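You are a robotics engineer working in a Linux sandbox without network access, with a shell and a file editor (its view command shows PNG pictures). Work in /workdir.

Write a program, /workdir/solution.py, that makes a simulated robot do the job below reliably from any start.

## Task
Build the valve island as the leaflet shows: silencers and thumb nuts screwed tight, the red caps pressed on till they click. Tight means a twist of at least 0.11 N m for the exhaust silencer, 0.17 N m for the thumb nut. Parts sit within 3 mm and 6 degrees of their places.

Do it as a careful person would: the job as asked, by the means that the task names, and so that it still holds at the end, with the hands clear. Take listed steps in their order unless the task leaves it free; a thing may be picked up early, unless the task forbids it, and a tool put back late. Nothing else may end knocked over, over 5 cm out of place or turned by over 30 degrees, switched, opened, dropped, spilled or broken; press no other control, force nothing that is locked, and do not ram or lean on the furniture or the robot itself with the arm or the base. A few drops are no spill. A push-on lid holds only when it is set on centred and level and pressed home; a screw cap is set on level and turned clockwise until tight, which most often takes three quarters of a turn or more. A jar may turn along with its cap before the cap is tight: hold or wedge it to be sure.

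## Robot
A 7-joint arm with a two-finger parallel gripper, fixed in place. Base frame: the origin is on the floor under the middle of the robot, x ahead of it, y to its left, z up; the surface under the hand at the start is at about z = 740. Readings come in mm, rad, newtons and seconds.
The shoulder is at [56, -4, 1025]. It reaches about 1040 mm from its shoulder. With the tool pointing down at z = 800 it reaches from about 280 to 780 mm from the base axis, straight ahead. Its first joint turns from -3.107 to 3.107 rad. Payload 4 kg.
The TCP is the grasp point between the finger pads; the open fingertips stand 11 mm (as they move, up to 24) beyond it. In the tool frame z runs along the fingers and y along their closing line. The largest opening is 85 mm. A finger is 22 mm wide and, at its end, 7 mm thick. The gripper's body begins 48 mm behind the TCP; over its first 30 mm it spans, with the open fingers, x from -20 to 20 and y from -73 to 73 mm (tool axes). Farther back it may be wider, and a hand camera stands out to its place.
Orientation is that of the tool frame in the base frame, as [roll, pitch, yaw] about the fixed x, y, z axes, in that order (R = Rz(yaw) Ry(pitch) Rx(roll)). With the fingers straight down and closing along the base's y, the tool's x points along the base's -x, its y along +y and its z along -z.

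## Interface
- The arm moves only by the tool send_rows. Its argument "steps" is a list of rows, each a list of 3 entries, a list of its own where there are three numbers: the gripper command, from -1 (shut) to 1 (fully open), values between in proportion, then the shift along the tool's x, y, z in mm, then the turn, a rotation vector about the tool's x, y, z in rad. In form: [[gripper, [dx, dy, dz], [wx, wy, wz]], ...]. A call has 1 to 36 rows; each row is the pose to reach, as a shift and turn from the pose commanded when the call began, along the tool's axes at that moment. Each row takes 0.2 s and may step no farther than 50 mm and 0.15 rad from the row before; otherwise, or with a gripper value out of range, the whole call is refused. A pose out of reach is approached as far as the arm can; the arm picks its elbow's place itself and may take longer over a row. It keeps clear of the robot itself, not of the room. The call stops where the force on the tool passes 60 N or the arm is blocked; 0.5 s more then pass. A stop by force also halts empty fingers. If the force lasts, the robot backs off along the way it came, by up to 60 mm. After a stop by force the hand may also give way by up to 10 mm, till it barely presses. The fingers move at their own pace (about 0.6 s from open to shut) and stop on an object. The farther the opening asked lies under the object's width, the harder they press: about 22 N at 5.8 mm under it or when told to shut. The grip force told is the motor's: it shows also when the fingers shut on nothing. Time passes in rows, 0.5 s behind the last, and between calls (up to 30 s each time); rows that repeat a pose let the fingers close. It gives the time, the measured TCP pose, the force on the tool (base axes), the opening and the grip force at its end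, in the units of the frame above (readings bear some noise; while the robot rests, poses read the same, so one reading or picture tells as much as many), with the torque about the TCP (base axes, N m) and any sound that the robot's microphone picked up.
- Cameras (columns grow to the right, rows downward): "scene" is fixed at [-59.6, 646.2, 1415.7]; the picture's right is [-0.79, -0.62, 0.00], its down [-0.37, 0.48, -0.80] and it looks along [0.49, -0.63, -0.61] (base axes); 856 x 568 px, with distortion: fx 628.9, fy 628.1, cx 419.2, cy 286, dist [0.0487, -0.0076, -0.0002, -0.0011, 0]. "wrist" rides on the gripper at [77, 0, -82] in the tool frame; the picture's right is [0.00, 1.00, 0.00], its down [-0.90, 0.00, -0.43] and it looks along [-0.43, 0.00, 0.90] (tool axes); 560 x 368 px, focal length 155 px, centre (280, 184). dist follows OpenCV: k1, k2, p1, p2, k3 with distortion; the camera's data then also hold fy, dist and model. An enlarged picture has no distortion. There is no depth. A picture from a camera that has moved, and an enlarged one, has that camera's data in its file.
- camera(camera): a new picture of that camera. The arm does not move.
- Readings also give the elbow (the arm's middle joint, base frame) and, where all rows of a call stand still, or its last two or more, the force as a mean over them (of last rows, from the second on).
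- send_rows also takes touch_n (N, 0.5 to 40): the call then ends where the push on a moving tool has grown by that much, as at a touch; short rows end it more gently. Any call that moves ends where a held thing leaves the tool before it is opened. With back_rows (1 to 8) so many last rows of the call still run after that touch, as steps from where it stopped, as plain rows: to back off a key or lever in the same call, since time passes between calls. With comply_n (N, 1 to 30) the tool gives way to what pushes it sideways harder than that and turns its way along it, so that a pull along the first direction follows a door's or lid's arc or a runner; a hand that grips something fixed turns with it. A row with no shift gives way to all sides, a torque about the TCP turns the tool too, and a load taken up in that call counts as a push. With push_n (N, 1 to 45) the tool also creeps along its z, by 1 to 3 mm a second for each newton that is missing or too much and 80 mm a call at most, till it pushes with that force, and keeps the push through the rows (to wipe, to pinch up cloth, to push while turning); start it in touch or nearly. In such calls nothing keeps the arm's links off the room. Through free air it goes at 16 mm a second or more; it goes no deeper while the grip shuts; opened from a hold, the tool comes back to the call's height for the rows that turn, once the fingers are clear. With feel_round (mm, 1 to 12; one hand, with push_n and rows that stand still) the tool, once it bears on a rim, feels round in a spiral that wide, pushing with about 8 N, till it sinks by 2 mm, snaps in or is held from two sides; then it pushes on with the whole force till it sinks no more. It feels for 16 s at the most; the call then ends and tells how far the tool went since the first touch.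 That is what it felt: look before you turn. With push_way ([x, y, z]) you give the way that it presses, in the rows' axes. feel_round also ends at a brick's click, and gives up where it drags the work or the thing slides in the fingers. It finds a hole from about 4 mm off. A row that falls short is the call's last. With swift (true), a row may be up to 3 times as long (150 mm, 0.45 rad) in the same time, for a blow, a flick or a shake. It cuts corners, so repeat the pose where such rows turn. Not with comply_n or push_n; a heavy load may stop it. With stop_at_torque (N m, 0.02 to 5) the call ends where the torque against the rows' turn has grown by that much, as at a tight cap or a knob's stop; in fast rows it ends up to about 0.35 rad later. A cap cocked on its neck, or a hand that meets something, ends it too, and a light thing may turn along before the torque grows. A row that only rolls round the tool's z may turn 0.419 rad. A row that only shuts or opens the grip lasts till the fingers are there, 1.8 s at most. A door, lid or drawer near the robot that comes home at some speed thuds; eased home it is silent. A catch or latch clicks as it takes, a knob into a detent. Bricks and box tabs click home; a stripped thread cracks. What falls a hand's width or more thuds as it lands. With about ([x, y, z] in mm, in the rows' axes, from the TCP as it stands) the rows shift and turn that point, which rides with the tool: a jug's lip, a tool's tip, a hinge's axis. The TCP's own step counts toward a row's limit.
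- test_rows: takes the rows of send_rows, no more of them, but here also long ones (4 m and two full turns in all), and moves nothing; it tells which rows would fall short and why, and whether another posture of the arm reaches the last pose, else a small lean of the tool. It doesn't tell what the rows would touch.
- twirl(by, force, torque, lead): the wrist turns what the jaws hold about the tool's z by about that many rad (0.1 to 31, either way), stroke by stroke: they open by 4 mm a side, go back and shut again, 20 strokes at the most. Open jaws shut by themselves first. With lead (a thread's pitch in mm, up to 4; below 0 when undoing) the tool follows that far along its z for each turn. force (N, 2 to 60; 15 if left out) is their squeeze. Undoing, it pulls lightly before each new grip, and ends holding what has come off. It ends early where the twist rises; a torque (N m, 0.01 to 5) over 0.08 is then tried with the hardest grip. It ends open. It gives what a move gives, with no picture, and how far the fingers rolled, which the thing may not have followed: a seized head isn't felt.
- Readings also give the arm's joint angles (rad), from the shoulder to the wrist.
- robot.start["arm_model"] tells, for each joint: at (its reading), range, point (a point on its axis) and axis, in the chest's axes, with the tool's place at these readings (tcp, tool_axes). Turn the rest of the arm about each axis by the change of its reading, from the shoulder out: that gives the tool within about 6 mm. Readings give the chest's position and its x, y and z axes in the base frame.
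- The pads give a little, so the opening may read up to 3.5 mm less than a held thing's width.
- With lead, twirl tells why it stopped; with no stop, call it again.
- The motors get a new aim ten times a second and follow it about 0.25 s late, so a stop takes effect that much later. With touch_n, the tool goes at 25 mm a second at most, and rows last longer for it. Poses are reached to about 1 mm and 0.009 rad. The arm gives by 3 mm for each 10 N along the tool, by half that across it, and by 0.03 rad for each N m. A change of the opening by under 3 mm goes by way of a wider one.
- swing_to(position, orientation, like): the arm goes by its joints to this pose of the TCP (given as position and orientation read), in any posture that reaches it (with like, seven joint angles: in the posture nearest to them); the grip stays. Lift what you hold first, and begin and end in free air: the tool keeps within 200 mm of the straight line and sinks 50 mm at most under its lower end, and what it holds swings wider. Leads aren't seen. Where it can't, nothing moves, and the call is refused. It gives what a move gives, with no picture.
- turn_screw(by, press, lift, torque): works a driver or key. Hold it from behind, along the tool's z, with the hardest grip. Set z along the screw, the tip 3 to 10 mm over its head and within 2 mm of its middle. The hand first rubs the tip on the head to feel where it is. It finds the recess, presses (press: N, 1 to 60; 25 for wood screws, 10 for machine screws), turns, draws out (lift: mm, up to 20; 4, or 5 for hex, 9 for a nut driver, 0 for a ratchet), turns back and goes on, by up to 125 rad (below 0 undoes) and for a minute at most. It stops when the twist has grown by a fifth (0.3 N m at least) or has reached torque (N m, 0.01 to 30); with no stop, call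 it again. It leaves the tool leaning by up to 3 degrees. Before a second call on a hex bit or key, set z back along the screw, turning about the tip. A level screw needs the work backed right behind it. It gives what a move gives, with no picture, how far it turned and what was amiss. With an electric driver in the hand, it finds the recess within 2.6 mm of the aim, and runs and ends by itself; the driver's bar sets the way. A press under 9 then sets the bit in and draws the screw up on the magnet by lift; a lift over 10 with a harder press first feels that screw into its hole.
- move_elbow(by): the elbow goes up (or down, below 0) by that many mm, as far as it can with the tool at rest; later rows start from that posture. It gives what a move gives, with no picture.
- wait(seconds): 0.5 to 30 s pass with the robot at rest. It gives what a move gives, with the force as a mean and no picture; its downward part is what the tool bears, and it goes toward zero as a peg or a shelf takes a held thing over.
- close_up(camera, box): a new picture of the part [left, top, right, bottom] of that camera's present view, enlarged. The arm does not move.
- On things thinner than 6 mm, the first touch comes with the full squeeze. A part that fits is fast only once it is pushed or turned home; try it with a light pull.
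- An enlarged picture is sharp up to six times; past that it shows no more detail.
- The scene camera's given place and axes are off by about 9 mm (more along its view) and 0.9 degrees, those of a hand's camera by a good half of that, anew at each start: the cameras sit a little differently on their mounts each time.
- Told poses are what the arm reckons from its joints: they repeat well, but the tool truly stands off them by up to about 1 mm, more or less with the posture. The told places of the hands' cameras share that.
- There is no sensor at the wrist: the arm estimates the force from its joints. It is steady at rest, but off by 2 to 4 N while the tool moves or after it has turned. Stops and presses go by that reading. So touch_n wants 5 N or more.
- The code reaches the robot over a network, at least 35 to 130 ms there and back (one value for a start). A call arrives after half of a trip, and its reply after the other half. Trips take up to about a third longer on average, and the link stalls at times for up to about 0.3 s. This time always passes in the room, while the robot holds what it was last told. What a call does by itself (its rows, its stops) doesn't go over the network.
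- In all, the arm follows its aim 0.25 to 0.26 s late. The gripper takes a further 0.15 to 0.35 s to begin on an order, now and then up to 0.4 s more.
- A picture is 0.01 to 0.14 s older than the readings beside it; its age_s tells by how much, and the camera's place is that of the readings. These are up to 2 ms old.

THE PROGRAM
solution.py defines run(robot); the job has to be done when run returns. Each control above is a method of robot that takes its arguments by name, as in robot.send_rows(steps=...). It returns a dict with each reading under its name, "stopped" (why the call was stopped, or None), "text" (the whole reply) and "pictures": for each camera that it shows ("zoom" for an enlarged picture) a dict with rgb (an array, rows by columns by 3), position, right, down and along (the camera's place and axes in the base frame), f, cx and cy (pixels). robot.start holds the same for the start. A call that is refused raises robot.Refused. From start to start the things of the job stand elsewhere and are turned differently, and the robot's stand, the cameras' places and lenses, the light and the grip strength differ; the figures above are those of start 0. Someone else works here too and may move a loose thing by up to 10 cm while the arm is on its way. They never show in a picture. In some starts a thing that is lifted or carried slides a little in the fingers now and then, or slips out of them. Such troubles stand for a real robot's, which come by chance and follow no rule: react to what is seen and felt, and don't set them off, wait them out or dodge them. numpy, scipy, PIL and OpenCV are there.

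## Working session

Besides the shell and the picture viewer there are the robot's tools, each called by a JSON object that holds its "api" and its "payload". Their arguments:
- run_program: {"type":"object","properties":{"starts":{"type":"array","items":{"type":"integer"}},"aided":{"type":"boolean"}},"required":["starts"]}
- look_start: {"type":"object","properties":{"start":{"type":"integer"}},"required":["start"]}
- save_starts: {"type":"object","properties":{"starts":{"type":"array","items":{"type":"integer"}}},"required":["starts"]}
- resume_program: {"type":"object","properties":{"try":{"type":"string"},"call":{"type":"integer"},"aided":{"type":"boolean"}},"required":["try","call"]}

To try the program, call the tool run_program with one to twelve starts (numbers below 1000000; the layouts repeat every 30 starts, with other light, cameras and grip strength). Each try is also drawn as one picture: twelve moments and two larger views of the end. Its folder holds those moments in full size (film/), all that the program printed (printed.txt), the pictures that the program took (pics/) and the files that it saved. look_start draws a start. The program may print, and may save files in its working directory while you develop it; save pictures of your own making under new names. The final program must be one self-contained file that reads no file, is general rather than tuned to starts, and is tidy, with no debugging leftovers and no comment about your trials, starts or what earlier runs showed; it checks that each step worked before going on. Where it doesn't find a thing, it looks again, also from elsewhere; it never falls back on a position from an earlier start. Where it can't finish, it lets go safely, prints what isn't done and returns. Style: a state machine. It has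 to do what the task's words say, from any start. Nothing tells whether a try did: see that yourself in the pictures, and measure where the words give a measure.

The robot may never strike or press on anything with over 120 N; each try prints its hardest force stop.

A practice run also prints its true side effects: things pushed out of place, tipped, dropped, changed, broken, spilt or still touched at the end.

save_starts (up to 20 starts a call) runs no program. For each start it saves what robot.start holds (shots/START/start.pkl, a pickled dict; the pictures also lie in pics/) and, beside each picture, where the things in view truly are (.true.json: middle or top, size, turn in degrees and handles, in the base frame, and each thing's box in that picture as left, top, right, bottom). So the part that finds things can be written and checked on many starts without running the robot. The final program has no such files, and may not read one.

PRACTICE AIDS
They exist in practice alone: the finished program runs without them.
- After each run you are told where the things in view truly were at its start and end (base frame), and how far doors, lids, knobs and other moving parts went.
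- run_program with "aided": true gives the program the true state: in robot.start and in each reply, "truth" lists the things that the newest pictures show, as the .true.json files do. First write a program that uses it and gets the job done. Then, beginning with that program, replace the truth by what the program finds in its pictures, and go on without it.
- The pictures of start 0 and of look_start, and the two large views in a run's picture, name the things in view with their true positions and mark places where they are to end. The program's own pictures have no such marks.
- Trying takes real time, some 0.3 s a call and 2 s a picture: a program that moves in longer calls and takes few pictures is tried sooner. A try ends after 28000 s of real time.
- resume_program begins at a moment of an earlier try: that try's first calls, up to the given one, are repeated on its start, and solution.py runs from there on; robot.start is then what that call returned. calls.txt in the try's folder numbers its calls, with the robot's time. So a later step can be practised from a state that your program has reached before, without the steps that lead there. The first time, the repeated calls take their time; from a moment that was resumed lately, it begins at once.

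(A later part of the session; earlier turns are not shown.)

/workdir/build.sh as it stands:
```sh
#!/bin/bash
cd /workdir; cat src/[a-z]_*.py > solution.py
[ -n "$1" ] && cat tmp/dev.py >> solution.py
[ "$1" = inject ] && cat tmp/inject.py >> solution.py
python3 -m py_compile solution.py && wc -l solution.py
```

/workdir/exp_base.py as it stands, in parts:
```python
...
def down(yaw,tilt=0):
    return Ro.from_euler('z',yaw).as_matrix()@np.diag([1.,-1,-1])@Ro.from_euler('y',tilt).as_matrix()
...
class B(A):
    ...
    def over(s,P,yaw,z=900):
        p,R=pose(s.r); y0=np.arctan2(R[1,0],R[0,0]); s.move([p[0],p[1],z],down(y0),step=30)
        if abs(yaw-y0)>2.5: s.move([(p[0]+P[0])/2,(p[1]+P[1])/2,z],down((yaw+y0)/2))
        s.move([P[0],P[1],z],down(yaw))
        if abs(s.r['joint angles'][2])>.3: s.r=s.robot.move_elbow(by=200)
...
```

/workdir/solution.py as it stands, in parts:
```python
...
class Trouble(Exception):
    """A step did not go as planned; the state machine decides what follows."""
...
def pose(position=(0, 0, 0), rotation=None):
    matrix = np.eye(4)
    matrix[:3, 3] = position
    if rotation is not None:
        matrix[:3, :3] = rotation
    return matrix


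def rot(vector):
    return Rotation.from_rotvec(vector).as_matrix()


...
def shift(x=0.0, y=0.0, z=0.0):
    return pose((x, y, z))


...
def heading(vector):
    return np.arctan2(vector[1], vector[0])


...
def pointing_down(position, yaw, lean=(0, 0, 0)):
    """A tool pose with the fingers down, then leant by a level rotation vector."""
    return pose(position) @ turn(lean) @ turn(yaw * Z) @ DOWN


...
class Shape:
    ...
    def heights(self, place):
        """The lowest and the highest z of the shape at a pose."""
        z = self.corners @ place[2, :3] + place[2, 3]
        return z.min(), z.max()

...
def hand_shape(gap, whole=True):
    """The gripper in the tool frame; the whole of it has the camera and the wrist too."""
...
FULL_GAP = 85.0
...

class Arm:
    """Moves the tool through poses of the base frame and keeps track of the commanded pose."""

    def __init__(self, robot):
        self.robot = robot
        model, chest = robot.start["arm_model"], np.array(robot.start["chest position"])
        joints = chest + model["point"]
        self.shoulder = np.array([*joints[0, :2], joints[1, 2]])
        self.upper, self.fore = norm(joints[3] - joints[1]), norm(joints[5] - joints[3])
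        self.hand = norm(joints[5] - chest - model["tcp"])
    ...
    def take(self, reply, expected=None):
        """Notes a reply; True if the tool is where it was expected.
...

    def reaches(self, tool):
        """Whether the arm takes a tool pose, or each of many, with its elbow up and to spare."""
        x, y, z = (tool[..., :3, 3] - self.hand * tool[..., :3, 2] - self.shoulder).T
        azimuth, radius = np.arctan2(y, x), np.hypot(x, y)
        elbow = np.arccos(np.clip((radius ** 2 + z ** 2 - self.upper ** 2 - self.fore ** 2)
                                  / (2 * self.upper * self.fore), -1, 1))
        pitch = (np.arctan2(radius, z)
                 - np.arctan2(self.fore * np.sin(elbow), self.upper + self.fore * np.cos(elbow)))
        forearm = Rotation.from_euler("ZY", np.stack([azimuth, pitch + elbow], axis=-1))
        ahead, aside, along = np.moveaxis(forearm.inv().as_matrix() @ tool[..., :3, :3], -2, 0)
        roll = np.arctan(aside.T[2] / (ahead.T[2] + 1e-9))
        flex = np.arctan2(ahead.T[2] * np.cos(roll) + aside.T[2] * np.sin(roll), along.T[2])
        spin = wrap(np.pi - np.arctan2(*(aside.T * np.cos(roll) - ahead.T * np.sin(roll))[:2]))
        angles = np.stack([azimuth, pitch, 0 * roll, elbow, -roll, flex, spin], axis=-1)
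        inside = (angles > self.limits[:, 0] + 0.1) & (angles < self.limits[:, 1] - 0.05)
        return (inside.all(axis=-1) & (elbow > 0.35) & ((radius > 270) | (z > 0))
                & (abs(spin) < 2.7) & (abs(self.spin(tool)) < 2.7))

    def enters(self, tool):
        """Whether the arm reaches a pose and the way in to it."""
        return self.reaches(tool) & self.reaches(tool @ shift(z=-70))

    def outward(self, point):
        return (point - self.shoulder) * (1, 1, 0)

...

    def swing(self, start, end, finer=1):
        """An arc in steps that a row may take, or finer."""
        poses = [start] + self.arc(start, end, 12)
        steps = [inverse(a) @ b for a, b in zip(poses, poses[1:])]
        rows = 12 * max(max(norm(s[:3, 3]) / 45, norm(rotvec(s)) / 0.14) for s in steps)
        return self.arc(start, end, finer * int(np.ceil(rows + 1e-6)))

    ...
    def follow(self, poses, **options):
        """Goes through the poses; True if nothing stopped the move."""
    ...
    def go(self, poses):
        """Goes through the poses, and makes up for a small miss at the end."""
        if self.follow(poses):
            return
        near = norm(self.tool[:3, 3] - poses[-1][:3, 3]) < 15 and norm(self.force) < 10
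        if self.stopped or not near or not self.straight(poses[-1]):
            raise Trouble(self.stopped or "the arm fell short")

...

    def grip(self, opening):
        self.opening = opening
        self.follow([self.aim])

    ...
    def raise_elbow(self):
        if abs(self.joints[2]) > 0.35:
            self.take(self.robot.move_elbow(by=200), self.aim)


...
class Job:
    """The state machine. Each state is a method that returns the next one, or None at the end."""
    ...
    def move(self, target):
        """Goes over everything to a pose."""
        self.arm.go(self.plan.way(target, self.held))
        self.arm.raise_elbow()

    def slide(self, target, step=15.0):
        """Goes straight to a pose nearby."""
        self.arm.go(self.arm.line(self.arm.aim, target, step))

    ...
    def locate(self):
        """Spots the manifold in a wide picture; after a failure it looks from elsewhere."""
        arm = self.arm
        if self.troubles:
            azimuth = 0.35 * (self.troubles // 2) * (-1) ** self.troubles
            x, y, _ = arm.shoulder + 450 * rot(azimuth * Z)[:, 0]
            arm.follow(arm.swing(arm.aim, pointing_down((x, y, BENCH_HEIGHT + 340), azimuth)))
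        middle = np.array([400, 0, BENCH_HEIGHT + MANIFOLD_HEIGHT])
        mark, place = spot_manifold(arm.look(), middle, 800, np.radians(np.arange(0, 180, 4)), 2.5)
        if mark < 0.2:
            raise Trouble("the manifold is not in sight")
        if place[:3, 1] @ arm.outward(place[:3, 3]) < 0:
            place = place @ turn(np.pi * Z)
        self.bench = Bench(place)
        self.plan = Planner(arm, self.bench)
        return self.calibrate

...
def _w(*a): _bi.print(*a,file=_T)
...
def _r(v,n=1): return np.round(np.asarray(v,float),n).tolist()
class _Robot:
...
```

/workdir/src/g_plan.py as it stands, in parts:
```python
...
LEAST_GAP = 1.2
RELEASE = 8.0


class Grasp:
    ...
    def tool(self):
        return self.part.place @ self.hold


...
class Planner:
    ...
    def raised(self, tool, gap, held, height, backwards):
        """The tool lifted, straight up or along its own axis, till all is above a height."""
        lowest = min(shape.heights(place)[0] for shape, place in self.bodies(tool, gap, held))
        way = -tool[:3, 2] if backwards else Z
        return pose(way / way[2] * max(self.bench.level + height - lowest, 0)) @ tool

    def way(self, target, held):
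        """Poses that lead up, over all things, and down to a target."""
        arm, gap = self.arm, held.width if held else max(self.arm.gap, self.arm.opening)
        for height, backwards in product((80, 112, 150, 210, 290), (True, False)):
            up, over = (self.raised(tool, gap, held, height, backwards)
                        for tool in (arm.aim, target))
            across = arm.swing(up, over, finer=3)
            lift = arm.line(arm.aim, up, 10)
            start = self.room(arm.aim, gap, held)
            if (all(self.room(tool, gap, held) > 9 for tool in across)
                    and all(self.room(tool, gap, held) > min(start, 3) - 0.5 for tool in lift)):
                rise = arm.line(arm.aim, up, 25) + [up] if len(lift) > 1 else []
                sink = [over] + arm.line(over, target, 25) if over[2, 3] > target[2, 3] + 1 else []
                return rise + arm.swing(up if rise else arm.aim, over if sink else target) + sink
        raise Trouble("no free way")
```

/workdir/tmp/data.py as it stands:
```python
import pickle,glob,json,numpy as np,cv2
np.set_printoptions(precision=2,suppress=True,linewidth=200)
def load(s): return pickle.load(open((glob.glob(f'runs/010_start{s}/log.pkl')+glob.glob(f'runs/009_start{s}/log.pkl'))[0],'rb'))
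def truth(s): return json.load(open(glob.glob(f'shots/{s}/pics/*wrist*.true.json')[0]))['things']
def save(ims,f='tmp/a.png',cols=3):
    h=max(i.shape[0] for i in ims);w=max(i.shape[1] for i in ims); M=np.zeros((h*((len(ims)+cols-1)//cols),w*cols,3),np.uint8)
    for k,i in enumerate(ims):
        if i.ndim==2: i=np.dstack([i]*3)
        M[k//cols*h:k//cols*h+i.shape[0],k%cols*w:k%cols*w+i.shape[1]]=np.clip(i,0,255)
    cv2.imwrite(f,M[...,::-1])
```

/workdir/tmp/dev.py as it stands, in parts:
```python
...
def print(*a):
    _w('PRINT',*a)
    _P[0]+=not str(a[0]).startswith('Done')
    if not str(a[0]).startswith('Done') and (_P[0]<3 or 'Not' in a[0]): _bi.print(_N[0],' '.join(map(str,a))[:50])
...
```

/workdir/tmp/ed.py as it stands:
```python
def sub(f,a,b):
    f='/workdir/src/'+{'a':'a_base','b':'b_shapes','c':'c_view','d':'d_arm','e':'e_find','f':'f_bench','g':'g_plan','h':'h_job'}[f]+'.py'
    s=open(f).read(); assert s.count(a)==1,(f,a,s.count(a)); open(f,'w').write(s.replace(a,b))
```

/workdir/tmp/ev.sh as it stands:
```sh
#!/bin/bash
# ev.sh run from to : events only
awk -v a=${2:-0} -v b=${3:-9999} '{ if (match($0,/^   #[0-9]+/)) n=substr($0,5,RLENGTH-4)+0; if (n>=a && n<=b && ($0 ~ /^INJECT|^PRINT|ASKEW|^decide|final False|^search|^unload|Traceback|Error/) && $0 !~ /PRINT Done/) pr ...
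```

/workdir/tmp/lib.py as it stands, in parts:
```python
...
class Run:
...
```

```bash
cd /workdir; sed -n 301,570p src/h_job.py; cat tmp/dev.py tmp/inject.py tmp/lib.py tmp/ed.py tmp/e.sh tmp/tr.sh
```

```text
    def grip(self):
        """Shuts the fingers if the part is still between them, and notes how it sits there."""
        arm, grasp, part = self.arm, self.grasp, self.part
        if settle(part.kind, part.place, [self.close_look(part)], (1.3, 0.8)).mark < 0.5:
            raise Trouble(f"the {part.kind.name} is not between the fingers")
        arm.grip(0.0)
        if abs(arm.gap - grasp.width) > 3.5:
            raise Trouble(f"the fingers shut to {arm.gap} mm, not on the {part.kind.name}")
        view = self.close_look(part)
        x, _, z = (inverse(grasp.tool) @ view.tool)[:3, 3]
        place = view.tool @ inverse(grasp.hold @ shift(x, 0, z))
        level = rot(heading(view.tool[:3, 1]) * Z)
        place = refine(part.shape, place, [view], (0, 1, 0, 0, 0, 0), level, (1.5, 0.8, 0.6))
        grasp.hold = inverse(place) @ view.tool
        grasp.seeming = inverse(place) @ fit_in_hand(part.shape, place, view)
        self.bench.loose.remove(part)
        self.held = grasp
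        return self.carry if grasp.final else self.set_down

    def gauge(self, view):
        """Measures how the part sits in the fingers; gives how far it has slid and turned."""
        held = self.held
        expected = view.tool @ inverse(held.hold)
        place = find_in_hand(held.part.kind, expected @ held.seeming, view)
        if place is None:
            raise Trouble("the part does not show in the fingers")
        place = place @ inverse(held.seeming)
        held.hold = inverse(place) @ view.tool
        middle = held.part.shape.middle
        return (view.tool[:3, :3].T @ (apply(place, middle) - apply(expected, middle)),
                norm(rotvec(place @ inverse(expected))))

    def release(self, spare=RELEASE):
        """Opens the fingers a little and draws them back."""
        arm, width, self.held = self.arm, self.held.width, None
        arm.ease()
        arm.grip(width + spare)
        self.slide(arm.aim @ shift(z=-STANDOFF))

    def set_down(self):
        """Sets the held part down on open bench."""
        held = self.held
        self.move(shift(z=HOVER) @ held.goal @ held.hold)
        slid, turned = self.gauge(self.study(held.goal[:3, 3], 90, 1.6))
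        if turned > 0.1 or norm(slid) > 2 or not self.plan.free(held, held.goal, 6, held.hold):
            return self.unload
        self.slide(shift(z=6) @ held.goal @ held.hold)
        self.lower(shift(z=-2.5) @ held.goal @ held.hold, slack=9.0)
        fall = held.part.shape.heights(held.goal)[0] - self.bench.level
        self.part = Thing(held.part.kind, shift(z=-fall) @ held.goal)
        self.bench.loose.append(self.part)
        self.release(14)
        return self.inspect if self.part.kind is self.seat.kind else self.choose

    def unload(self):
        """Chooses where to set down a part that cannot go where it was meant to."""
        held = self.held
        held.part.place = self.arm.tool @ inverse(held.hold)
        _, held.goal = self.plan.lay_down(held, self.plan.free_spots(held.part))
        if held.goal is None:
            raise Trouble("no place to set the part down")
        held.final = False
        return self.set_down

    # fitting it

    def carry(self):
        """Brings the part over its seat, and measures both in one picture."""
        held, mount = self.held, self.seat.mount
        over = (mount.rim + HOVER) * Z + mount.aside * self.bench.manifold.place[:3, 1]
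        self.move(pose(over) @ held.goal @ held.hold)
        middle = (self.in_hand().middle + held.goal[:3, 3]) / 2
        view = self.arm.look(middle, 1.4 if self.seat.kind is BAR else 3.0)
        slid, turned = self.gauge(view)
        x, _, _ = inverse(held.hold)[:3, 3]
        tilt = np.arccos(min(-held.hold[2, 2], 1.0))
        if tilt > 0.15 or (mount.pitch and (tilt > 0.04 or abs(x) > 1.2)):
            return self.unload
        held.goal = self.sight_seat(view, held.goal)
        if self.plan.crowding(held.goal @ held.hold, (held.width + RELEASE,)) == np.inf:
            return self.unload
        return self.insert

    def sight_seat(self, view, goal):
        """The goal, moved to where the seat's features show in a view, if they do."""
        seat, expected = self.seat, self.place_of(self.seat)
        features = seat.mount.features
        views = [view.behind([self.in_hand()] + [
            thing for thing in self.bench.fitted
            if norm(thing.middle[:2] - expected[:2, 3]) > 20 and thing.kind is not BAR])]
        spin = 0.004 * (seat.kind is BAR)
        place = refine(features.shape, expected, views, (0.7, 0.7, 0, 0, 0, spin))
        if judge(features, place, views[0])[0] < 0.4 or norm((place - expected)[:3, 3]) > 3:
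            place = expected
        return pose(place[:3, 3], (place @ inverse(expected) @ goal)[:3, :3])

    def height(self):
        """How high the held part's foot is above its seat."""
        return self.in_hand().place[2, 3] - self.held.goal[2, 3]

    def insert(self):
        """Lowers the part till it bears, feeling round for the hole if it stands on the rim."""
        arm, held, mount = self.arm, self.held, self.seat.mount
        seated, arm.clicked = held.goal @ held.hold, False
        self.slide(shift(z=mount.rim + HOVER - 5) @ seated)
        self.lower(shift(z=mount.rim + 4) @ seated, 5.0, slack=3.5)
        self.lower(shift(z=-2.5) @ seated)
        if self.height() > mount.entered:
            arm.push(8, feel_round=2)
            if not self.holding():
                raise Trouble("the part has left the fingers")
        if self.height() > mount.entered:
            self.slide(shift(z=HOVER) @ arm.tool)
            self.troubles += 0.5
            return self.carry
        return self.screw_on if mount.pitch else self.snap_on if held.part.kind is CAP else self.leave

    def screw_on(self):
        """Gives the part its first turns."""
        self.arm.push(6)
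        self.arm.twirl(3 * np.pi, lead=self.seat.mount.pitch, torque=self.seat.mount.torque)
        return self.leave

    def snap_on(self):
        """Presses the held cap home; if it has not clicked, it is pressed again later."""
        self.arm.push(10)
        if not self.arm.clicked:
            self.agenda.insert(1, (self.press, self.seat))
        return self.leave

    def presume(self, height):
        """Takes the part to be on its seat, and puts a check of that on the agenda."""
        seat = self.seat
        seat.thing = Thing(seat.kind, shift(z=height) @ self.place_of(seat))
        self.bench.fitted.append(seat.thing)
        self.agenda[0] = (self.check, seat)

    def leave(self):
        """Lets go of the part on its seat."""
        self.presume(max(self.height(), 0))
        self.release()
        return self.check

    def check(self):
        """Sees that the part is on its seat: from where the hand is, or else from two sides."""
        highest = self.seat.mount.entered + 1
        if self.seen_seated([self.close_look(self.seat.thing)], highest) is None:
            self.measure(highest)
        return self.done()

    def seen_seated(self, views, highest):
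        """The height of the part on the present seat, or None if the views do not show it there."""
        thing = self.seat.thing
        views = self.bench.screened(views, thing.middle, but=thing)
        if views:
            seen = find_seated(thing, views)
            off = (inverse(self.place_of(self.seat)) @ seen.place)[:3, 3]
            if (seen.mark > 0.5 and norm(off[:2]) < 2.5 and seen.place[2, 2] > 0.997
                    and -2.5 < off[2] < highest):
                thing.place = seen.place
                return off[2]
        return None

    def measure(self, highest):
        """The height of the part on the present seat, seen from two opposite sides."""
        seat, views = self.seat, []
        point = seat.thing.middle
        for spin in sorted((-np.pi / 2, np.pi / 2), key=lambda spin: abs(spin - self.arm.joints[6])):
            yaw = heading(self.arm.outward(point)) + spin
            self.move(self.plan.sight(point + rot(yaw * Z) @ (77, 0, 160), point, yaw))
            views.append(self.close_look(seat.thing))
        height = self.seen_seated(views, highest)
        if height is None:
            self.bench.fitted.remove(seat.thing)
            seat.thing, self.last_seen[seat.kind] = None, point
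            self.agenda = self.items_for(seat) + [item for item in self.agenda if item[1] is not seat]
            raise Trouble(f"the {seat.name} is not in its place")
        return height

    # making it fast

    def screw(self, angle):
        """Turns the part on the present seat; True if it became tight."""
        arm, seat = self.arm, self.seat
        grasp, point = Grasp(seat.thing, Y, -Z, BITES[seat.kind][0]), seat.thing.place[:3, 3]
        tool = pointing_down(point + grasp.hold[2, 3] * Z, heading(arm.outward(point)) + np.pi / 2)
        arm.opening = grasp.width + 11
        self.move(tool @ shift(z=-STANDOFF))
        self.slide(tool @ shift(z=-25))
        self.lower(tool, 5.0, slack=2.5)
        twist = arm.twirl(angle, lead=seat.mount.pitch, torque=seat.mount.torque)
        self.slide(arm.aim @ shift(z=-STANDOFF))
        return twist >= seat.mount.torque - 0.04

    def run_down(self):
        """Turns a nut down till it nearly meets the bar."""
        way = self.measure(self.seat.mount.rim) - NUT_GAP
        if way < 0.5:
            return self.done()
        self.screw(min(way / self.seat.mount.pitch * 2 * np.pi, 15))
        return self.run_down

    def tighten(self):
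        """Turns a part till the twist is reached with the part down on its seat."""
        tight = self.screw(15)
        if self.measure(self.seat.mount.rim) < 1.5 and tight:
            return self.done()
        if tight:
            raise Trouble(f"the {self.seat.name} jams above its seat")
        return self.tighten

    def press(self):
        """Presses a cap that has not clicked with the shut fingers."""
        arm, seat = self.arm, self.seat
        top = seat.thing.place[:3, 3] + (2 * CAP.shape.half[2] + fingertip(0)) * Z
        tool = pointing_down(top, heading(self.bench.frame[:, 0]))
        arm.opening = 0.0
        self.move(shift(z=15) @ tool)
        self.lower(shift(z=-5) @ tool)
        arm.push(32, rows=12)
        self.slide(shift(z=STANDOFF) @ arm.tool)
        arm.grip(30.0)
        self.measure(1.5)
        return self.done()

    # the end, and troubles

    def audit(self):
        """Checks once more that the parts which hold the others on are all in place."""
        if self.audited:
            return self.finish
        self.audited = True
        self.agenda = [(self.check, seat) for seat in self.seats if seat.kind in (SILENCER, NUT, CAP)]
        self.move(self.plan.above(self.bench.at(0, 0, 80), 200, heading(self.bench.frame[:, 1])))
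        return self.choose

    def recover(self):
        """Frees the hand after a trouble and goes on from what is then seen."""
        arm = self.arm
        if not self.surveyed:
            return self.locate
        if self.held and self.holding():
            arm.straight(shift(z=HOVER) @ arm.tool)
            return self.unload
        if self.held:
            point = self.last_seen[self.held.part.kind] = arm.tool[:3, 3]
            if self.held.final and norm((point - self.held.goal[:3, 3])[:2]) < 15:
                self.presume(0.0)
            self.held, self.searches = None, 0
        arm.grip(min(max(arm.opening, arm.gap + 10), FULL_GAP))
        arm.straight(arm.tool @ shift(z=-STANDOFF))
        return self.choose

    def finish(self):
        """Lets go of anything held and takes the hand clear."""
        arm = self.arm
        if self.held and self.holding():
            arm.straight(shift(z=-200) @ arm.aim, 5.0, touch_n=7)
            arm.grip(self.held.width + RELEASE)
        rise = max(BENCH_HEIGHT + 250 - arm.aim[2, 3], 0)
        arm.straight(shift(z=rise) @ arm.aim)


def run(robot):
    Job(robot).run()


# ---- dev wrapper
import pickle as _pk, time as _time, traceback as _tb, builtins as _bi
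_LOG=[]; _T=open('trace.txt','w',buffering=1); _N=[0]; _J=[None]; _P=[0]
def _w(*a): _bi.print(*a,file=_T)
def print(*a):
    _w('PRINT',*a)
    _P[0]+=not str(a[0]).startswith('Done')
    if not str(a[0]).startswith('Done') and (_P[0]<3 or 'Not' in a[0]): _bi.print(_N[0],' '.join(map(str,a))[:50])
def _r(v,n=1): return np.round(np.asarray(v,float),n).tolist()
class _Robot:
    def __init__(s,r): s.r=r; s.start=r.start; s.Refused=r.Refused; _LOG.append(('start',{},s.strip(r.start)))
    def strip(s,rep):
        rep=dict(rep); rep['pictures']={k:{a:b for a,b in p.items() if a!='rgb'} for k,p in (rep.get('pictures') or {}).items()}; return rep
    def __getattr__(s,name):
        def call(**k):
            try: rep=getattr(s.r,name)(**k)
            except s.Refused as e:
                _LOG.append((name,k,str(e))); _w('   REFUSED',name,e); raise
            _N[0]+=1; _LOG.append((name,k,s.strip(rep)))
            o={a:(round(b,2) if isinstance(b,float) else b) for a,b in k.items() if a not in('steps','camera')}
            if name in('camera','close_up'): _w('   #%d'%_N[0],name,k.get('box','')); return rep
            J=_J[0]; p=np.array(rep['position'])
            if J and J.bench: p=apply(inverse(J.bench.frame),p+J.arm.bias)
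            _w('   #%d t%.0f'%(_N[0],rep['clock']),name[:5],len(k.get('steps',[])),o or '',_r(p),'gap',rep['finger_gap'],'F',_r(rep.get('mean force') or rep['contact_force']),'j3 %.2f j7 %.2f'%(rep['joint angles'][2],rep['joint angles'][6]),
               *['%s: %s'%(a,str(rep[a])[:70]) for a in('stopped','heard','fingers rolled','the tool went since the first touch') if rep.get(a)])
            return rep
        return call
_S={}
def snap(J):
    t=lambda x:(x.kind.name+str(x.kind.colour),x.place,x.mark); b=J.bench
    return dict(frame=b.frame,manifold=b.manifold.place,scenery=[t(x) for x in b.scenery],fitted=[t(x) for x in b.fitted],loose=[t(x) for x in b.loose],
      arm={k:v for k,v in vars(J.arm).items() if k not in('robot','reply')},part=J.part and t(J.part),seat=J.seat and J.seats.index(J.seat),
      grasp=J.grasp and {k:v for k,v in vars(J.grasp).items() if k!='part'},held=bool(J.held))
def _loc(P): return inverse(_J[0].bench.frame)@P
def _th(t): return '%s%s %.2f %s'%(t.kind.name,'' if t.upright else '(L)',t.mark,_r(_loc(t.place)[:3,3],0))
def _wrap(obj,name,before=None,after=None):
    f=getattr(obj,name) if obj else globals()[name]
    def g(*a,**k):
        if before: before(*a,**k)
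        out=f(*a,**k)
        if after: after(out,*a,**k)
        return out
    g.__name__=name
    setattr(obj,name,g) if obj else globals().__setitem__(name,g)
def _state(n):
    def b(J):
        if J.bench: _S[_N[0]]=_pk.loads(_pk.dumps(snap(J)))
        _w('%s [%s] cpu %.0f'%(n,J.seat.name if J.seat else '',_time.process_time()), _th(J.part) if J.part and n in('inspect','decide','pick') else '')
    return b
for _n in 'locate calibrate survey search inspect decide pick grip set_down unload carry insert screw_on snap_on leave check run_down tighten press audit recover finish'.split():
    if hasattr(Job,_n): _wrap(Job,_n,_state(_n))
_wrap(Job,'survey',after=lambda o,J:_w('  BENCH',_r(J.bench.frame[:3,3]),'; '.join(_th(t) for t in J.bench.scenery+sorted(J.bench.loose,key=lambda t:t.kind.name))))
_wrap(None,'calibrate',after=lambda o,tr:_w('  CAL',len(tr),_r(o[0][:3,3]),_r(rotvec(o[0]),3),'misfit %.2f'%o[2]))
_wrap(Job,'decide',after=lambda o,J:_w('  GRASP final',J.grasp.final,'open %.0f'%J.grasp.opening,'tilt %.0f'%np.degrees(np.arccos(min(1,-J.grasp.tool[2,2]))),'goal',_r(_loc(J.grasp.goal)[:3,3],0),'up %.1f'%J.grasp.goal[2,2]))
_wrap(Job,'gauge',after=lambda o,J,v:_w('  GAUGE',J.held.part.kind.name,_r(o[0],2),'%.3f'%o[1],'mark %.2f'%judge(J.held.part.kind,v.tool@inverse(J.held.hold),v)[0]))
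_wrap(Job,'sight_seat',after=lambda o,J,v,g:_w('  SEAT',J.seat.kind.name,_r((inverse(J.place_of(J.seat))@o)[:2,3],2)))
_wrap(Job,'height',after=lambda o,J:_w('  HEIGHT',J.seat.kind.name,'%.1f'%o,'off',_r((_loc(J.in_hand().place)-_loc(J.held.goal))[:2,3],2)))
_wrap(None,'find_seated',after=lambda o,t,v:_w('  SEATED',t.kind.name,len(v),'%.2f'%o.mark,_r((inverse(_J[0].place_of(_J[0].seat))@o.place)[:3,3],2),'tilt %.1f'%np.degrees(np.arccos(min(1,o.place[2,2])))))
_wrap(Job,'grip',after=lambda o,J:_w('  SEEMING',J.part.kind.name,_r(J.held.hold[:3,:3].T@(apply(J.held.seeming,J.part.shape.middle)-J.part.shape.middle),2),'hold',_r(J.held.hold[:3,3],2)))
def run(robot):
    try:
        _J[0]=Job(_Robot(robot)); _J[0].run()
    except Exception:
        _w(_tb.format_exc()); _bi.print('CRASH',_tb.format_exc()[-120:])
    finally:
        _pk.dump(_LOG,open('log.pkl','wb')); _pk.dump(_S,open('snaps.pkl','wb'))
# ---- dev only: lets parts fall over the manifold, to practise the recovery
_old_get=_Robot.__getattr__; _I=dict(n=0,rng=None,per={},state=None)
def _get(s,name):
    call=_old_get(s,name)
    if name!='send_rows': return call
    def send(**k):
        J=_J[0]
        if _I['rng'] is None:
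            _I['rng']=np.random.default_rng(int(abs(sum(s.start['position']))*10)+SEED); _I['k0']=_I['rng'].integers(*FIRST)
        st=k['steps']
        if J and J.held and _I['state']=='carry' and len(st)>6 and len(k)==1 and J.seats.index(J.seat)>=_I['k0'] and _I['per'].get(J.seat.name,0)<1:
            P=[_loc(J.arm.aim@pose(r[1]))[:3,3] for r in st]; ks=[i for i,p in enumerate(P) if abs(p[0])<150 and abs(p[1])<50 and i>1]
            if ks:
                i=int(_I['rng'].choice(ks)); _I['per'][J.seat.name]=1; _I['n']+=1; g=float(min(2*(J.held.width+8)/85-1,1))
                _w('INJECT',J.seat.name,_r(P[i],0))
                rows=[[g if j>=i-1 else r[0],r[1],r[2]] for j,r in enumerate((st+[st[-1]]*2)[:i+2])]
                call(steps=rows); rep=call(steps=[[-1,[0,0,0],[0,0,0]]]); rep['stopped']='the held thing left the tool (injected)'; return rep
        return call(**k)
    return send
_Robot.__getattr__=_get
for _n in 'carry set_down insert recover'.split(): _wrap(Job,_n,(lambda n: lambda J:_I.__setitem__('state',n))(_n))
_search,_fetch=Job.search,Job.fetch
def search(J): return J.finish if J.searches>=5 else _search(J)
def fetch(J): return J.finish if _I['n']>=MOST and J.seat.name not in _I['per'] else _fetch(J)
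Job.search,Job.fetch=search,fetch
_wrap(None,'identify_askew',after=lambda o,v,p,k:_w('  ASKEW',_r(apply(inverse(_J[0].bench.frame),p),0),len(v),_th(o),'up %.2f'%o.place[2,2]))
SEED,FIRST,MOST=0,(0,15),4
import glob
exec(''.join(open(f).read() for f in sorted(glob.glob('src/[a-z]_*.py'))))
exec(open('tmp/data.py').read())
import time
def draw(view,things,up=1,gamma=.75,im=None,col=(0,255,255),shown=True):
    if im is None: im=cv2.resize((255*np.clip(view.rgb/255,0,1)**gamma).astype(np.uint8),None,fx=up,fy=up,interpolation=cv2.INTER_CUBIC)
    for sh,pl in things:
        t=Trace(sh,pl,view); ok=view.shows(t.points) if shown else np.ones(len(t.points),bool)
        d=t.steps@pl[:3,:3].T*.3
        for a,b in zip(view.project((t.points-d)[ok]),view.project((t.points+d)[ok])):
            if abs(a).max()<3000 and abs(b).max()<3000: cv2.line(im,tuple((((a+.5)*up-.5)*16).astype(int).tolist()),tuple((((b+.5)*up-.5)*16).astype(int).tolist()),col,1,cv2.LINE_AA,4)
    return im
class Run:
    def __init__(s,name):
        s.dir='runs/'+name; s.log=pickle.load(open(s.dir+'/log.pkl','rb')); s.calls=[c for c in s.log if isinstance(c[2],dict)]
        s.C,s.tint=np.eye(4),np.ones(3)
    def picture(s,n):
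        rep=s.calls[n][2]; k='zoom' if 'zoom' in rep['pictures'] else 'wrist'; p=dict(rep['pictures'][k])
        p['rgb']=cv2.imread(sorted(glob.glob(s.dir+'/pics/*.png'),key=lambda f:int(f.split('/')[-1].split('_')[0]))[2+s.pics().index(n)])[...,::-1].copy(); return p
    def view(s,n): return View(s.picture(n),s.C,s.tint,next(c[2]['finger_gap'] for c in s.calls[n::-1] if 'finger_gap' in c[2]))
    def pics(s): return [n for n,c in enumerate(s.calls) if c[0] in('camera','close_up')]
def calibrated(name):
    R=Run(name); P=R.pics()
    m,M=spot_manifold(R.view(P[0]),np.array([400,0,771.]),800,np.radians(np.arange(0,180,4)),2.5)
    if M[:2,1]@M[:2,3]<0: M=M@turn(np.pi*Z)
    V=[R.view(n) for n in P[1:6]]
    R.C,R.M,_=calibrate([t for t in (trace_rings(v,M) for v in V) if t]); R.tint=colour_cast(V[0]); return R
KINDS={k.name+str(k.colour):k for k in [*PARTS,MANIFOLD,TRAY,BIN,LEAFLET,HOLDER,REST,*STRAYS.values()]}
class Stop(BaseException): pass
class Fake:
    Refused=KeyError
    def __init__(s,R,stop): s.R,s.n,s.stop=R,0,stop; s.start=dict(R.calls[0][2]); s.start['pictures']={'wrist':dict(s.start['pictures']['wrist'],rgb=np.zeros((368,560,3)))}
    def __getattr__(s,name):
        def call(**k):
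            s.n+=1
            if s.n>s.stop: raise Stop
            c=s.R.calls[s.n]; assert c[0]==name,(s.n,c[0],name); rep=dict(c[2])
            if name in('camera','close_up'): rep['pictures']={'zoom' if name=='close_up' else 'wrist':s.R.picture(s.n)}
            return rep
        return call
def snap(J):
    t=lambda x:(x.kind.name+str(x.kind.colour),x.place,x.mark); b=J.bench
    return dict(frame=b.frame,manifold=b.manifold.place,scenery=[t(x) for x in b.scenery],fitted=[t(x) for x in b.fitted],loose=[t(x) for x in b.loose],
      arm={k:v for k,v in vars(J.arm).items() if k not in('robot','reply')},part=J.part and t(J.part),seat=J.seat and J.seats.index(J.seat),
      grasp=J.grasp and {k:v for k,v in vars(J.grasp).items() if k!='part'},held=bool(J.held))
def restore(R,S):
    J=Job(Fake(R,0)); vars(J.arm).update(S['arm']); J.bench=b=Bench(S['frame']); b.manifold.place=S['manifold']; T=lambda x:Thing(KINDS[x[0]],x[1],x[2])
    b.scenery,b.fitted,b.loose=([T(x) for x in S[k]] for k in('scenery','fitted','loose')); J.plan=Planner(J.arm,b)
    if S['part']: p=T(S['part']); J.part=next((x for x in b.loose if norm(x.middle-p.middle)<.1),p)
    if S['seat'] is not None: J.seat=J.seats[S['seat']]
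    if S['grasp']: J.grasp=Grasp(J.part,Y,-Z,(1,1)); vars(J.grasp).update(S['grasp']); J.held=J.grasp if S['held'] else None
    R.C,R.tint=J.arm.correction,J.arm.tint
    return J
def replay(name,n):
    R=Run(name); J=Job(Fake(R,n))
    try: J.run()
    except Stop: pass
    except Exception as e: print('EXC',e)
    pickle.dump(snap(J),open(f'tmp/snap_{name}_{n}.pkl','wb'))
def at(name,n):
    R=Run(name); f=f'tmp/snap_{name}_{n}.pkl'
    if glob.glob(f): return R,restore(R,pickle.load(open(f,'rb')))
    S=pickle.load(open(R.dir+'/snaps.pkl','rb')); return R,restore(R,S[max(k for k in S if k<=n)])
def loc(J,P): return inverse(J.bench.frame)@P
def sub(f,a,b):
    f='/workdir/src/'+{'a':'a_base','b':'b_shapes','c':'c_view','d':'d_arm','e':'e_find','f':'f_bench','g':'g_plan','h':'h_job'}[f]+'.py'
    s=open(f).read(); assert s.count(a)==1,(f,a,s.count(a)); open(f,'w').write(s.replace(a,b))
#!/bin/bash
tmp/ev.sh $1 $2 $3 80 | uniq -f1 | sed 's/carry: the held thing left the tool (injected)/-/' | grep -v '^[0-9]* -$' | awk '{printf "%s | ", $0} END {print ""}' | sed 's/green valve/GV/g; s/orange valve/OV/g; s/silencer/SIL/g; s/blanking block/BLK/g; s/clamp bar/BAR/g; s/thumb nut/NUT/g; s/red cap/CAP/g; s/is not in its place/NOT/g; s/ open / o/g; s/ tilt / t/g; s/ goal / /g; s/  */ /g' | cut -c1-${4:-1500}
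#!/bin/bash
# tr.sh run from to
awk -v a=$2 -v b=$3 '{ if (match($0,/^   #[0-9]+/)) n=substr($0,5,RLENGTH-4)+0; if (n>=a && n<=b) print }' runs/$1/trace.txt | grep -v 'close_up\|camera $' | sed -e 's/stopped: stopped in row/STOP/; s/the force on the tool changed by as much as was aske/touch/; s/send_ //; s/, /,/g' | cut -c1-${4:-150}
```

```bash
cd /workdir; ls runs | tail -30; cat > tmp/j.py <<'E'
import sys
exec(open('tmp/lib.py').read())
R=Run(sys.argv[1]); a,b=int(sys.argv[2]),int(sys.argv[3])
for n in range(a,b):
    c=R.calls[n]
    if 'joint angles' in c[2] and c[0] not in('camera','close_up'):
        r=c[2]; z=Rotation.from_euler('xyz',r['orientation']).as_matrix()[:,2]
        print(n,c[0][:5],len(c[1].get('steps',[])),np.round(r['position']),np.round(z,2),np.round(r['joint angles'],2),(r.get('stopped') or '')[:40])
E
grep -n 'fell short' runs/015_start1/trace.txt | head -3; tmp/e.sh 015_start1 0 200 1500; python3 -c "
import pickle
l=pickle.load(open('runs/015_start1/log.pkl','rb'));print(l[0][2]['arm_model'])"
```

```text
012_start1
012_start2
012_start3
012_start4
012_start5
012_start6
012_start7
013_start0
014_start0
014_start10
014_start11
014_start12
014_start2
014_start3
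014_start6
014_start7
014_start8
014_start9
015_start1
015_start11
015_start13
015_start14
015_start15
015_start16
015_start17
015_start18
015_start2
015_start4
015_start5
015_start8
292:PRINT carry: the arm fell short
324:PRINT carry: the arm fell short
356:PRINT carry: the arm fell short
34 d SIL 0.90 [5,-95,-31] | 65 d SIL 0.86 [103,-145,-31] | 96 d GV 0.84 [-52,-94,-31] | 114 d GV 0.96 [-520,60,-31] | 114 > o33 t15 [-50,-125,-31] up 1.0 | 129 d GV 0.93 [-49,-125,-31] | 137 INJECT GV in pocket 4 [35,0,79] | 147 check: the GV in pocket 4 NOT | 149 s | 157 ASKEW [21,-0,19] 3 GV(L) 0.78 [34,-3,18] up -0.05 | 161 d GV(L) 0.80 [33,-3,18] | 161 > o65 t36 [10,-125,-30] up 1.0 | 178 d GV 0.85 [11,-123,-31] | 187 carry: the arm fell short | 188 unload [GV in pocket 4] | 198 d GV 0.87 [10,-125,-31] | 
{'at': [0.54402, 0.23161, -0.21345, 1.49348, 0.04904, 1.42209, 2.3829], 'range': [[-3.05433, 3.05433], [-2.19911, 2.19911], [-3.05433, 3.05433], [0.03491, 2.53073], [-3.05433, 3.05433], [-2.04204, 2.04204], [-3.05433, 3.05433]], 'point': [[60.0, 0.0, -128.4], [62.8, -4.6, 0.0], [107.4, 14.9, 204.8], [144.4, 44.6, 409.8], [289.5, 191.1, 379.2], [365.4, 263.4, 363.5], [365.2, 263.5, 196.0]], 'axis': [[0.0, 0.0, 1.0], [-0.5176, 0.8556, 0.0], [-0.1964, -0.1188, -0.9733], [-0.6823, 0.7295, 0.0486], [-0.7173, -0.6808, 0.1485], [-0.6884, 0.7253, 0.0002], [0.0004, 0.0001, 1.0]], 'slides': [False, False, False, False, False, False, False], 'tcp': [365.1, 263.5, 54.0], 'tool_axes': [[-1.0, -0.0005, 0.0004], [-0.0005, 1.0, -0.0001], [-0.0004, -0.0001, -1.0]]}
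```

```bash
cd /workdir; python3 tmp/j.py 015_start1 155 200; python3 - <<'E'
import pickle,glob,numpy as np
# all runs: distribution of joint 5/6 
for d in sorted(glob.glob('runs/01[45]*')):
    l=pickle.load(open(d+'/log.pkl','rb')); J=np.array([c[2]['joint angles'] for c in l if isinstance(c[2],dict) and 'joint angles' in c[2]])
    print(d,len(J),'j3',np.round([J[:,2].min(),J[:,2].max()],2),'j5',np.round([J[:,4].min(),J[:,4].max()],2),'j6',np.round([J[:,5].min(),J[:,5].max()],2),'j7',np.round([J[:,6].min(),J[:,6].max()],2),'j2',np.round([J[:,1].min(),J[:,1].max()],2),'j4',np.round([J[:,3].min(),J[:,3].max()],2))
E
```

```text
155 send_ 15 [536. 332. 930.] [ 0.12 -0.07 -0.99] [ 0.36  0.79 -0.65  1.21  0.61  1.28  1.57] 
156 move_ 0 [536. 332. 930.] [ 0.12 -0.07 -0.99] [ 0.5   0.73 -0.35  1.22  0.39  1.21  1.7 ] 
158 send_ 14 [486. 328. 917.] [ 0.  0. -1.] [ 0.67  0.65  0.04  1.37 -0.03  1.13  0.02] 
160 send_ 12 [504. 363. 915.] [ 0.25 -0.32 -0.91] [ 0.83  0.8  -0.14  1.17  0.51  1.33  1.13] 
162 send_ 3 [492. 360. 850.] [ 0.49 -0.32 -0.82] [ 1.    0.81 -0.03  1.5   0.78  1.01  0.86] 
164 send_ 1 [494. 358. 843.] [ 0.49 -0.31 -0.81] [ 1.    0.82 -0.02  1.51  0.79  0.98  0.85] 
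165 send_ 10 [518. 344. 805.] [ 0.49 -0.31 -0.81] [0.96 0.89 0.   1.52 0.83 0.9  0.83] 
167 send_ 1 [518. 344. 805.] [ 0.49 -0.31 -0.81] [0.96 0.88 0.   1.52 0.83 0.89 0.83] 
169 send_ 25 [416. 261. 791.] [ 0.85 -0.06 -0.53] [ 2.01  1.39  1.13  2.36  0.36 -0.27 -1.99] 
170 move_ 0 [416. 261. 791.] [ 0.84 -0.06 -0.53] [ 1.48  0.98  0.31  2.35 -1.18 -0.81 -0.29] 
172 send_ 2 [416. 261. 768.] [ 0.84 -0.06 -0.54] [ 1.46  1.04  0.29  2.33 -1.15 -0.82 -0.35] 
173 send_ 5 [416. 261. 764.] [ 0.84 -0.07 -0.54] [ 1.47  1.06  0.29  2.32 -1.15 -0.83 -0.35] stopped in row 5: the force on the tool 
174 send_ 1 [416. 261. 764.] [ 0.84 -0.07 -0.54] [ 1.47  1.06  0.29  2.32 -1.15 -0.83 -0.35] 
175 send_ 4 [369. 265. 793.] [ 0.84 -0.06 -0.54] [ 1.6   0.96  0.27  2.37 -1.34 -0.81 -0.26] 
176 send_ 15 [404. 240. 898.] [ 0. -0. -1.] [-0.02  0.63 -0.96  1.8  -2.54 -1.02  2.57] 
177 move_ 0 [405. 240. 899.] [ 0. -0. -1.] [ 0.39  0.45 -0.31  1.82 -2.97 -0.9   2.97] 
179 send_ 7 [436. 260. 824.] [ 0. -0. -1.] [ 0.33  0.67 -0.42  1.77 -2.76 -0.78  2.22] 
180 move_ 0 [436. 260. 825.] [ 0. -0. -1.] [ 0.41  0.65 -0.29  1.78 -2.88 -0.76  2.33] 
182 send_ 1 [435. 260. 816.] [-0. -0. -1.] [ 0.41  0.66 -0.3   1.78 -2.87 -0.74  2.33] 
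183 send_ 10 [435. 260. 770.] [-0. -0. -1.] [ 0.32  0.78 -0.43  1.8  -2.65 -0.67  2.13] 
185 send_ 1 [436. 260. 770.] [-0. -0. -1.] [ 0.32  0.78 -0.43  1.8  -2.65 -0.67  2.13] 
187 send_ 24 [499. 302. 850.] [-0.  0. -1.] [ 0.06  1.54 -1.93  1.45 -1.56 -1.93  3.06] 
188 send_ 2 [498. 301. 881.] [-0.  0. -1.] [ 0.09  1.55 -2.05  1.42 -1.52 -2.05  3.06] 
189 send_ 9 [433. 260. 800.] [ 0.   -0.01 -1.  ] [-0.09  1.45 -1.67  1.78 -1.71 -1.65  2.08] 
190 move_ 0 [433. 259. 800.] [ 0.   -0.01 -1.  ] [ 0.02  0.93 -0.99  1.78 -2.2  -0.98  2.37] 
192 send_ 2 [434. 261. 776.] [ 0.  0. -1.] [ 0.04  0.97 -0.96  1.8  -2.15 -0.93  2.34] 
193 send_ 5 [434. 260. 770.] [ 0.  0. -1.] [ 0.04  0.98 -0.94  1.8  -2.14 -0.92  2.33] 
194 send_ 1 [434. 260. 770.] [ 0.  0. -1.] [ 0.04  0.98 -0.94  1.8  -2.14 -0.92  2.33] 
195 send_ 4 [434. 260. 824.] [ 0.01  0.   -1.  ] [-0.    0.9  -1.03  1.77 -2.24 -1.02  2.4 ] 
196 send_ 4 [404. 240. 899.] [ 0. -0. -1.] [-0.11  0.74 -1.17  1.8  -2.38 -1.13  2.43] 
197 move_ 0 [404. 240. 899.] [-0. -0. -1.] [ 0.44  0.45 -0.23  1.82 -3.01 -0.89  3.02] 
199 send_ 4 [433. 260. 824.] [-0.  0. -1.] [ 0.34  0.66 -0.4   1.78 -2.79 -0.77  2.86] 
runs/014_start0 372 j3 [-0.56  1.21] j5 [-0.85  0.64] j6 [0.25 1.76] j7 [-2.79  2.28] j2 [-0.01  1.3 ] j4 [0.39 2.45]
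runs/014_start10 393 j3 [-0.68  0.97] j5 [-0.72  0.57] j6 [0.12 1.76] j7 [-2.97  2.08] j2 [0.14 1.33] j4 [0.41 2.15]
runs/014_start11 398 j3 [-1.07  1.05] j5 [-1.34  0.65] j6 [0.2  1.78] j7 [-2.6   2.54] j2 [0.07 1.4 ] j4 [0.37 2.43]
runs/014_start12 377 j3 [-0.61  0.98] j5 [-0.69  0.72] j6 [0.08 1.72] j7 [-2.79  2.05] j2 [0.33 1.3 ] j4 [0.37 2.15]
runs/014_start2 135 j3 [-1.14  0.83] j5 [-0.71  0.7 ] j6 [0.27 1.68] j7 [-2.65  2.6 ] j2 [0.14 0.96] j4 [0.7  2.32]
runs/014_start3 363 j3 [-0.61  0.86] j5 [-0.86  0.6 ] j6 [0.26 1.84] j7 [-2.76  2.68] j2 [0.12 1.31] j4 [0.39 2.35]
runs/014_start6 401 j3 [-0.78  0.98] j5 [-0.68  1.17] j6 [0.2  1.63] j7 [-2.75  2.35] j2 [0.1 1.4] j4 [0.38 2.37]
runs/014_start7 373 j3 [-0.59  0.76] j5 [-0.64  0.56] j6 [0.14 1.67] j7 [-2.88  2.01] j2 [0.21 1.24] j4 [0.46 2.14]
runs/014_start8 282 j3 [-0.67  0.86] j5 [-0.66  0.51] j6 [0.4  1.66] j7 [-2.77  2.02] j2 [0.25 1.25] j4 [0.36 2.15]
runs/014_start9 354 j3 [-1.08  1.  ] j5 [-0.78  0.59] j6 [0.25 1.63] j7 [-2.64  2.62] j2 [0.14 1.23] j4 [0.43 2.37]
runs/015_start1 216 j3 [-2.05  1.13] j5 [-3.01  0.83] j6 [-2.05  1.64] j7 [-2.88  3.07] j2 [0.23 1.59] j4 [0.4  2.37]
runs/015_start11 157 j3 [-1.07  1.02] j5 [-0.84  0.54] j6 [0.2  1.54] j7 [-2.6   2.54] j2 [0.07 0.95] j4 [1.01 2.43]
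runs/015_start13 391 j3 [-0.56  0.83] j5 [-0.7   0.48] j6 [0.11 1.76] j7 [-2.77  2.36] j2 [0.25 1.22] j4 [0.48 1.86]
runs/015_start14 150 j3 [-0.57  0.91] j5 [-0.71  0.52] j6 [0.29 1.86] j7 [-2.74  2.06] j2 [0.16 1.17] j4 [0.04 2.29]
runs/015_start15 130 j3 [-0.52  0.88] j5 [-0.6   0.56] j6 [0.37 1.8 ] j7 [-1.85  1.92] j2 [0.39 1.14] j4 [0.36 1.98]
runs/015_start16 232 j3 [-1.    1.85] j5 [-1.04  3.01] j6 [-2.02  1.79] j7 [-3.06  2.37] j2 [0.45 1.37] j4 [0.38 2.39]
runs/015_start17 162 j3 [-0.72  0.74] j5 [-0.63  0.54] j6 [0.12 1.69] j7 [-2.84  2.43] j2 [0.32 1.35] j4 [0.37 2.14]
runs/015_start18 458 j3 [-0.86  0.9 ] j5 [-0.7   1.71] j6 [0.08 1.74] j7 [-2.77  2.28] j2 [0.16 1.23] j4 [0.36 2.35]
runs/015_start2 261 j3 [-1.14  2.13] j5 [-0.72  2.95] j6 [-2.06  1.68] j7 [-3.06  2.6 ] j2 [0.13 1.64] j4 [0.71 2.39]
runs/015_start4 435 j3 [-0.64  0.88] j5 [-0.72  0.59] j6 [0.3  1.68] j7 [-2.66  1.97] j2 [0.14 1.33] j4 [0.36 2.27]
runs/015_start5 403 j3 [-0.98  1.09] j5 [-0.8   1.73] j6 [0.04 1.77] j7 [-2.96  2.19] j2 [0.07 1.25] j4 [0.52 2.48]
runs/015_start8 216 j3 [-0.83  0.88] j5 [-0.86  0.55] j6 [0.41 1.74] j7 [-2.81  2.44] j2 [0.25 1.39] j4 [0.32 2.15]
```

```bash
cd /workdir; cp -r src tmp/src_015; cat > tmp/p1.py <<'E'
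exec(open('tmp/ed.py').read())
sub('d','''    def reaches(self, tool):
        """Whether the arm takes a tool pose, or each of many, with its elbow up and to spare."""
        x, y, z = (tool[..., :3, 3] - self.hand * tool[..., :3, 2] - self.shoulder).T
        azimuth''','''    def wrist(self, tool):
        return (tool[..., :3, 3] - self.hand * tool[..., :3, 2] - self.shoulder).T

    def posture(self, tool):
        """The joint angles, with the elbow up, for a tool pose or for each of many."""
        x, y, z = self.wrist(tool)
        azimuth''')
sub('d','''        angles = np.stack([azimuth, pitch, 0 * roll, elbow, -roll, flex, spin], axis=-1)
        inside = (angles > self.limits[:, 0] + 0.1) & (angles < self.limits[:, 1] - 0.05)
        return (inside.all(axis=-1) & (elbow > 0.35) & ((radius > 270) | (z > 0))
                & (abs(spin) < 2.7) & (abs(self.spin(tool)) < 2.7))
''','''        return np.stack([azimuth, pitch, 0 * roll, elbow, -roll, flex, spin], axis=-1)

    def reaches(self, tool):
        """Whether the arm takes a tool pose, or each of many, with some room to spare."""
        (x, y, z), angles = self.wrist(tool), self.posture(tool)
        inside = (angles > self.limits[:, 0] + 0.1) & (angles < self.limits[:, 1] - 0.05)
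        return (inside.all(axis=-1) & (angles[..., 3] > 0.35) & ((np.hypot(x, y) > 270) | (z > 0))
                & (abs(angles[..., 6]) < 2.7) & (abs(self.spin(tool)) < 2.7))
''')
sub('d','''class Arm:
''','''def awkward(angles):
    """Whether the wrist is near or past its dead point, where rows may turn it over."""
    return np.sin(np.maximum(angles[..., 5], 0)) * np.cos(angles[..., 4]) < 0.12


class Arm:
''')
sub('d','''    def grip(self, opening):''','''    def swing_to(self, target):
        """Goes by the joints to a pose in free air, with the elbow up."""
        self.take(self.robot.swing_to(
            position=(target[:3, 3] - self.bias).tolist(), like=self.posture(target).tolist(),
            orientation=Rotation.from_matrix(target[:3, :3]).as_euler("xyz").tolist()))
        if self.stopped:
            raise Trouble(self.stopped)

    def grip(self, opening):''')
sub('d','''    def swing(self, start, end, finer=1):''','''    def sweep(self, start, end, finer=1):''')
s=open('src/g_plan.py').read().replace('arm.swing(','arm.sweep('); open('src/g_plan.py','w').write(s)
sub('h','arm.swing(arm.aim','arm.sweep(arm.aim')
sub('h','''        """Goes over everything to a pose."""
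        self.arm.go(self.plan.way(target, self.held))
        self.arm.raise_elbow()
''','''        """Goes over everything to a pose. The wrist passes its dead point by a swing, high up."""
        arm, plan = self.arm, self.plan
        if awkward(arm.joints):
            leaning, plumb = plan.swing_ends(arm.aim, self.held)
            arm.follow(plan.way(leaning, self.held))
            arm.swing_to(plumb)
        if awkward(arm.posture(target)):
            leaning, plumb = plan.swing_ends(target, self.held)
            arm.go(plan.way(plumb, self.held))
            arm.swing_to(leaning)
        arm.go(plan.way(target, self.held))
        arm.raise_elbow()
''')
sub('g','''    def way(self, target, held):''','''    def swing_ends(self, tool, held):
        """A leaning pose raised into free air, and the pose there that points straight down."""
        leaning = self.raised(tool, FULL_GAP, held, SWING_HEIGHT, False)
        point = leaning[:3, 3]
        spin = np.clip(self.arm.posture(leaning)[6], -2, 2)
        return leaning, pointing_down(point, heading(self.arm.outward(point)) + spin)

    def way(self, target, held):''')
sub('g','RELEASE = 8.0\n','RELEASE = 8.0\nSWING_HEIGHT = 200.0\n')
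E
python3 tmp/p1.py; ./build.sh dev; cat >> solution.py <<'E'
def run(robot):
    J=_J[0]=Job(_Robot(robot)); arm=J.arm
    try:
        J.locate(); rng=np.random.default_rng(int(abs(sum(robot.start['position']))*10)); J.bench.frame=shift(z=110)@J.bench.frame
        for k in range(22):
            while True:
                az=rng.uniform(-.9,.9); r=rng.uniform(300,600); la=rng.uniform(-np.pi,np.pi); lean=rng.uniform(0,1.15)*(k%3>0)
                T=pointing_down((60+r*np.cos(az),r*np.sin(az),J.bench.level+45),rng.uniform(-np.pi,np.pi),lean*rot(la*Z)[:,0])
                if arm.enters(T) and (k%3!=1 or awkward(arm.posture(T))) and hand_shape(30).heights(T)[0]>J.bench.level+20: break
            arm.opening=30; n0=_N[0]; t0=arm.reply['clock']
            try:
                J.move(T); j1=arm.joints; J.slide(shift(z=-20)@T); J.slide(shift(z=-20)@T@shift(z=-55)); e=''
            except (Trouble,robot.Refused) as x: e=str(x); j1=arm.joints
            _w('RES',k,int(awkward(arm.posture(T))),_N[0]-n0,'%.0fs'%(arm.reply['clock']-t0),_r(arm.posture(T),1),_r(j1,1),e)
    except Exception: _w(_tb.format_exc())
    finally: _pk.dump(_LOG,open('log.pkl','wb'))
E
```

```text
2120 solution.py
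```

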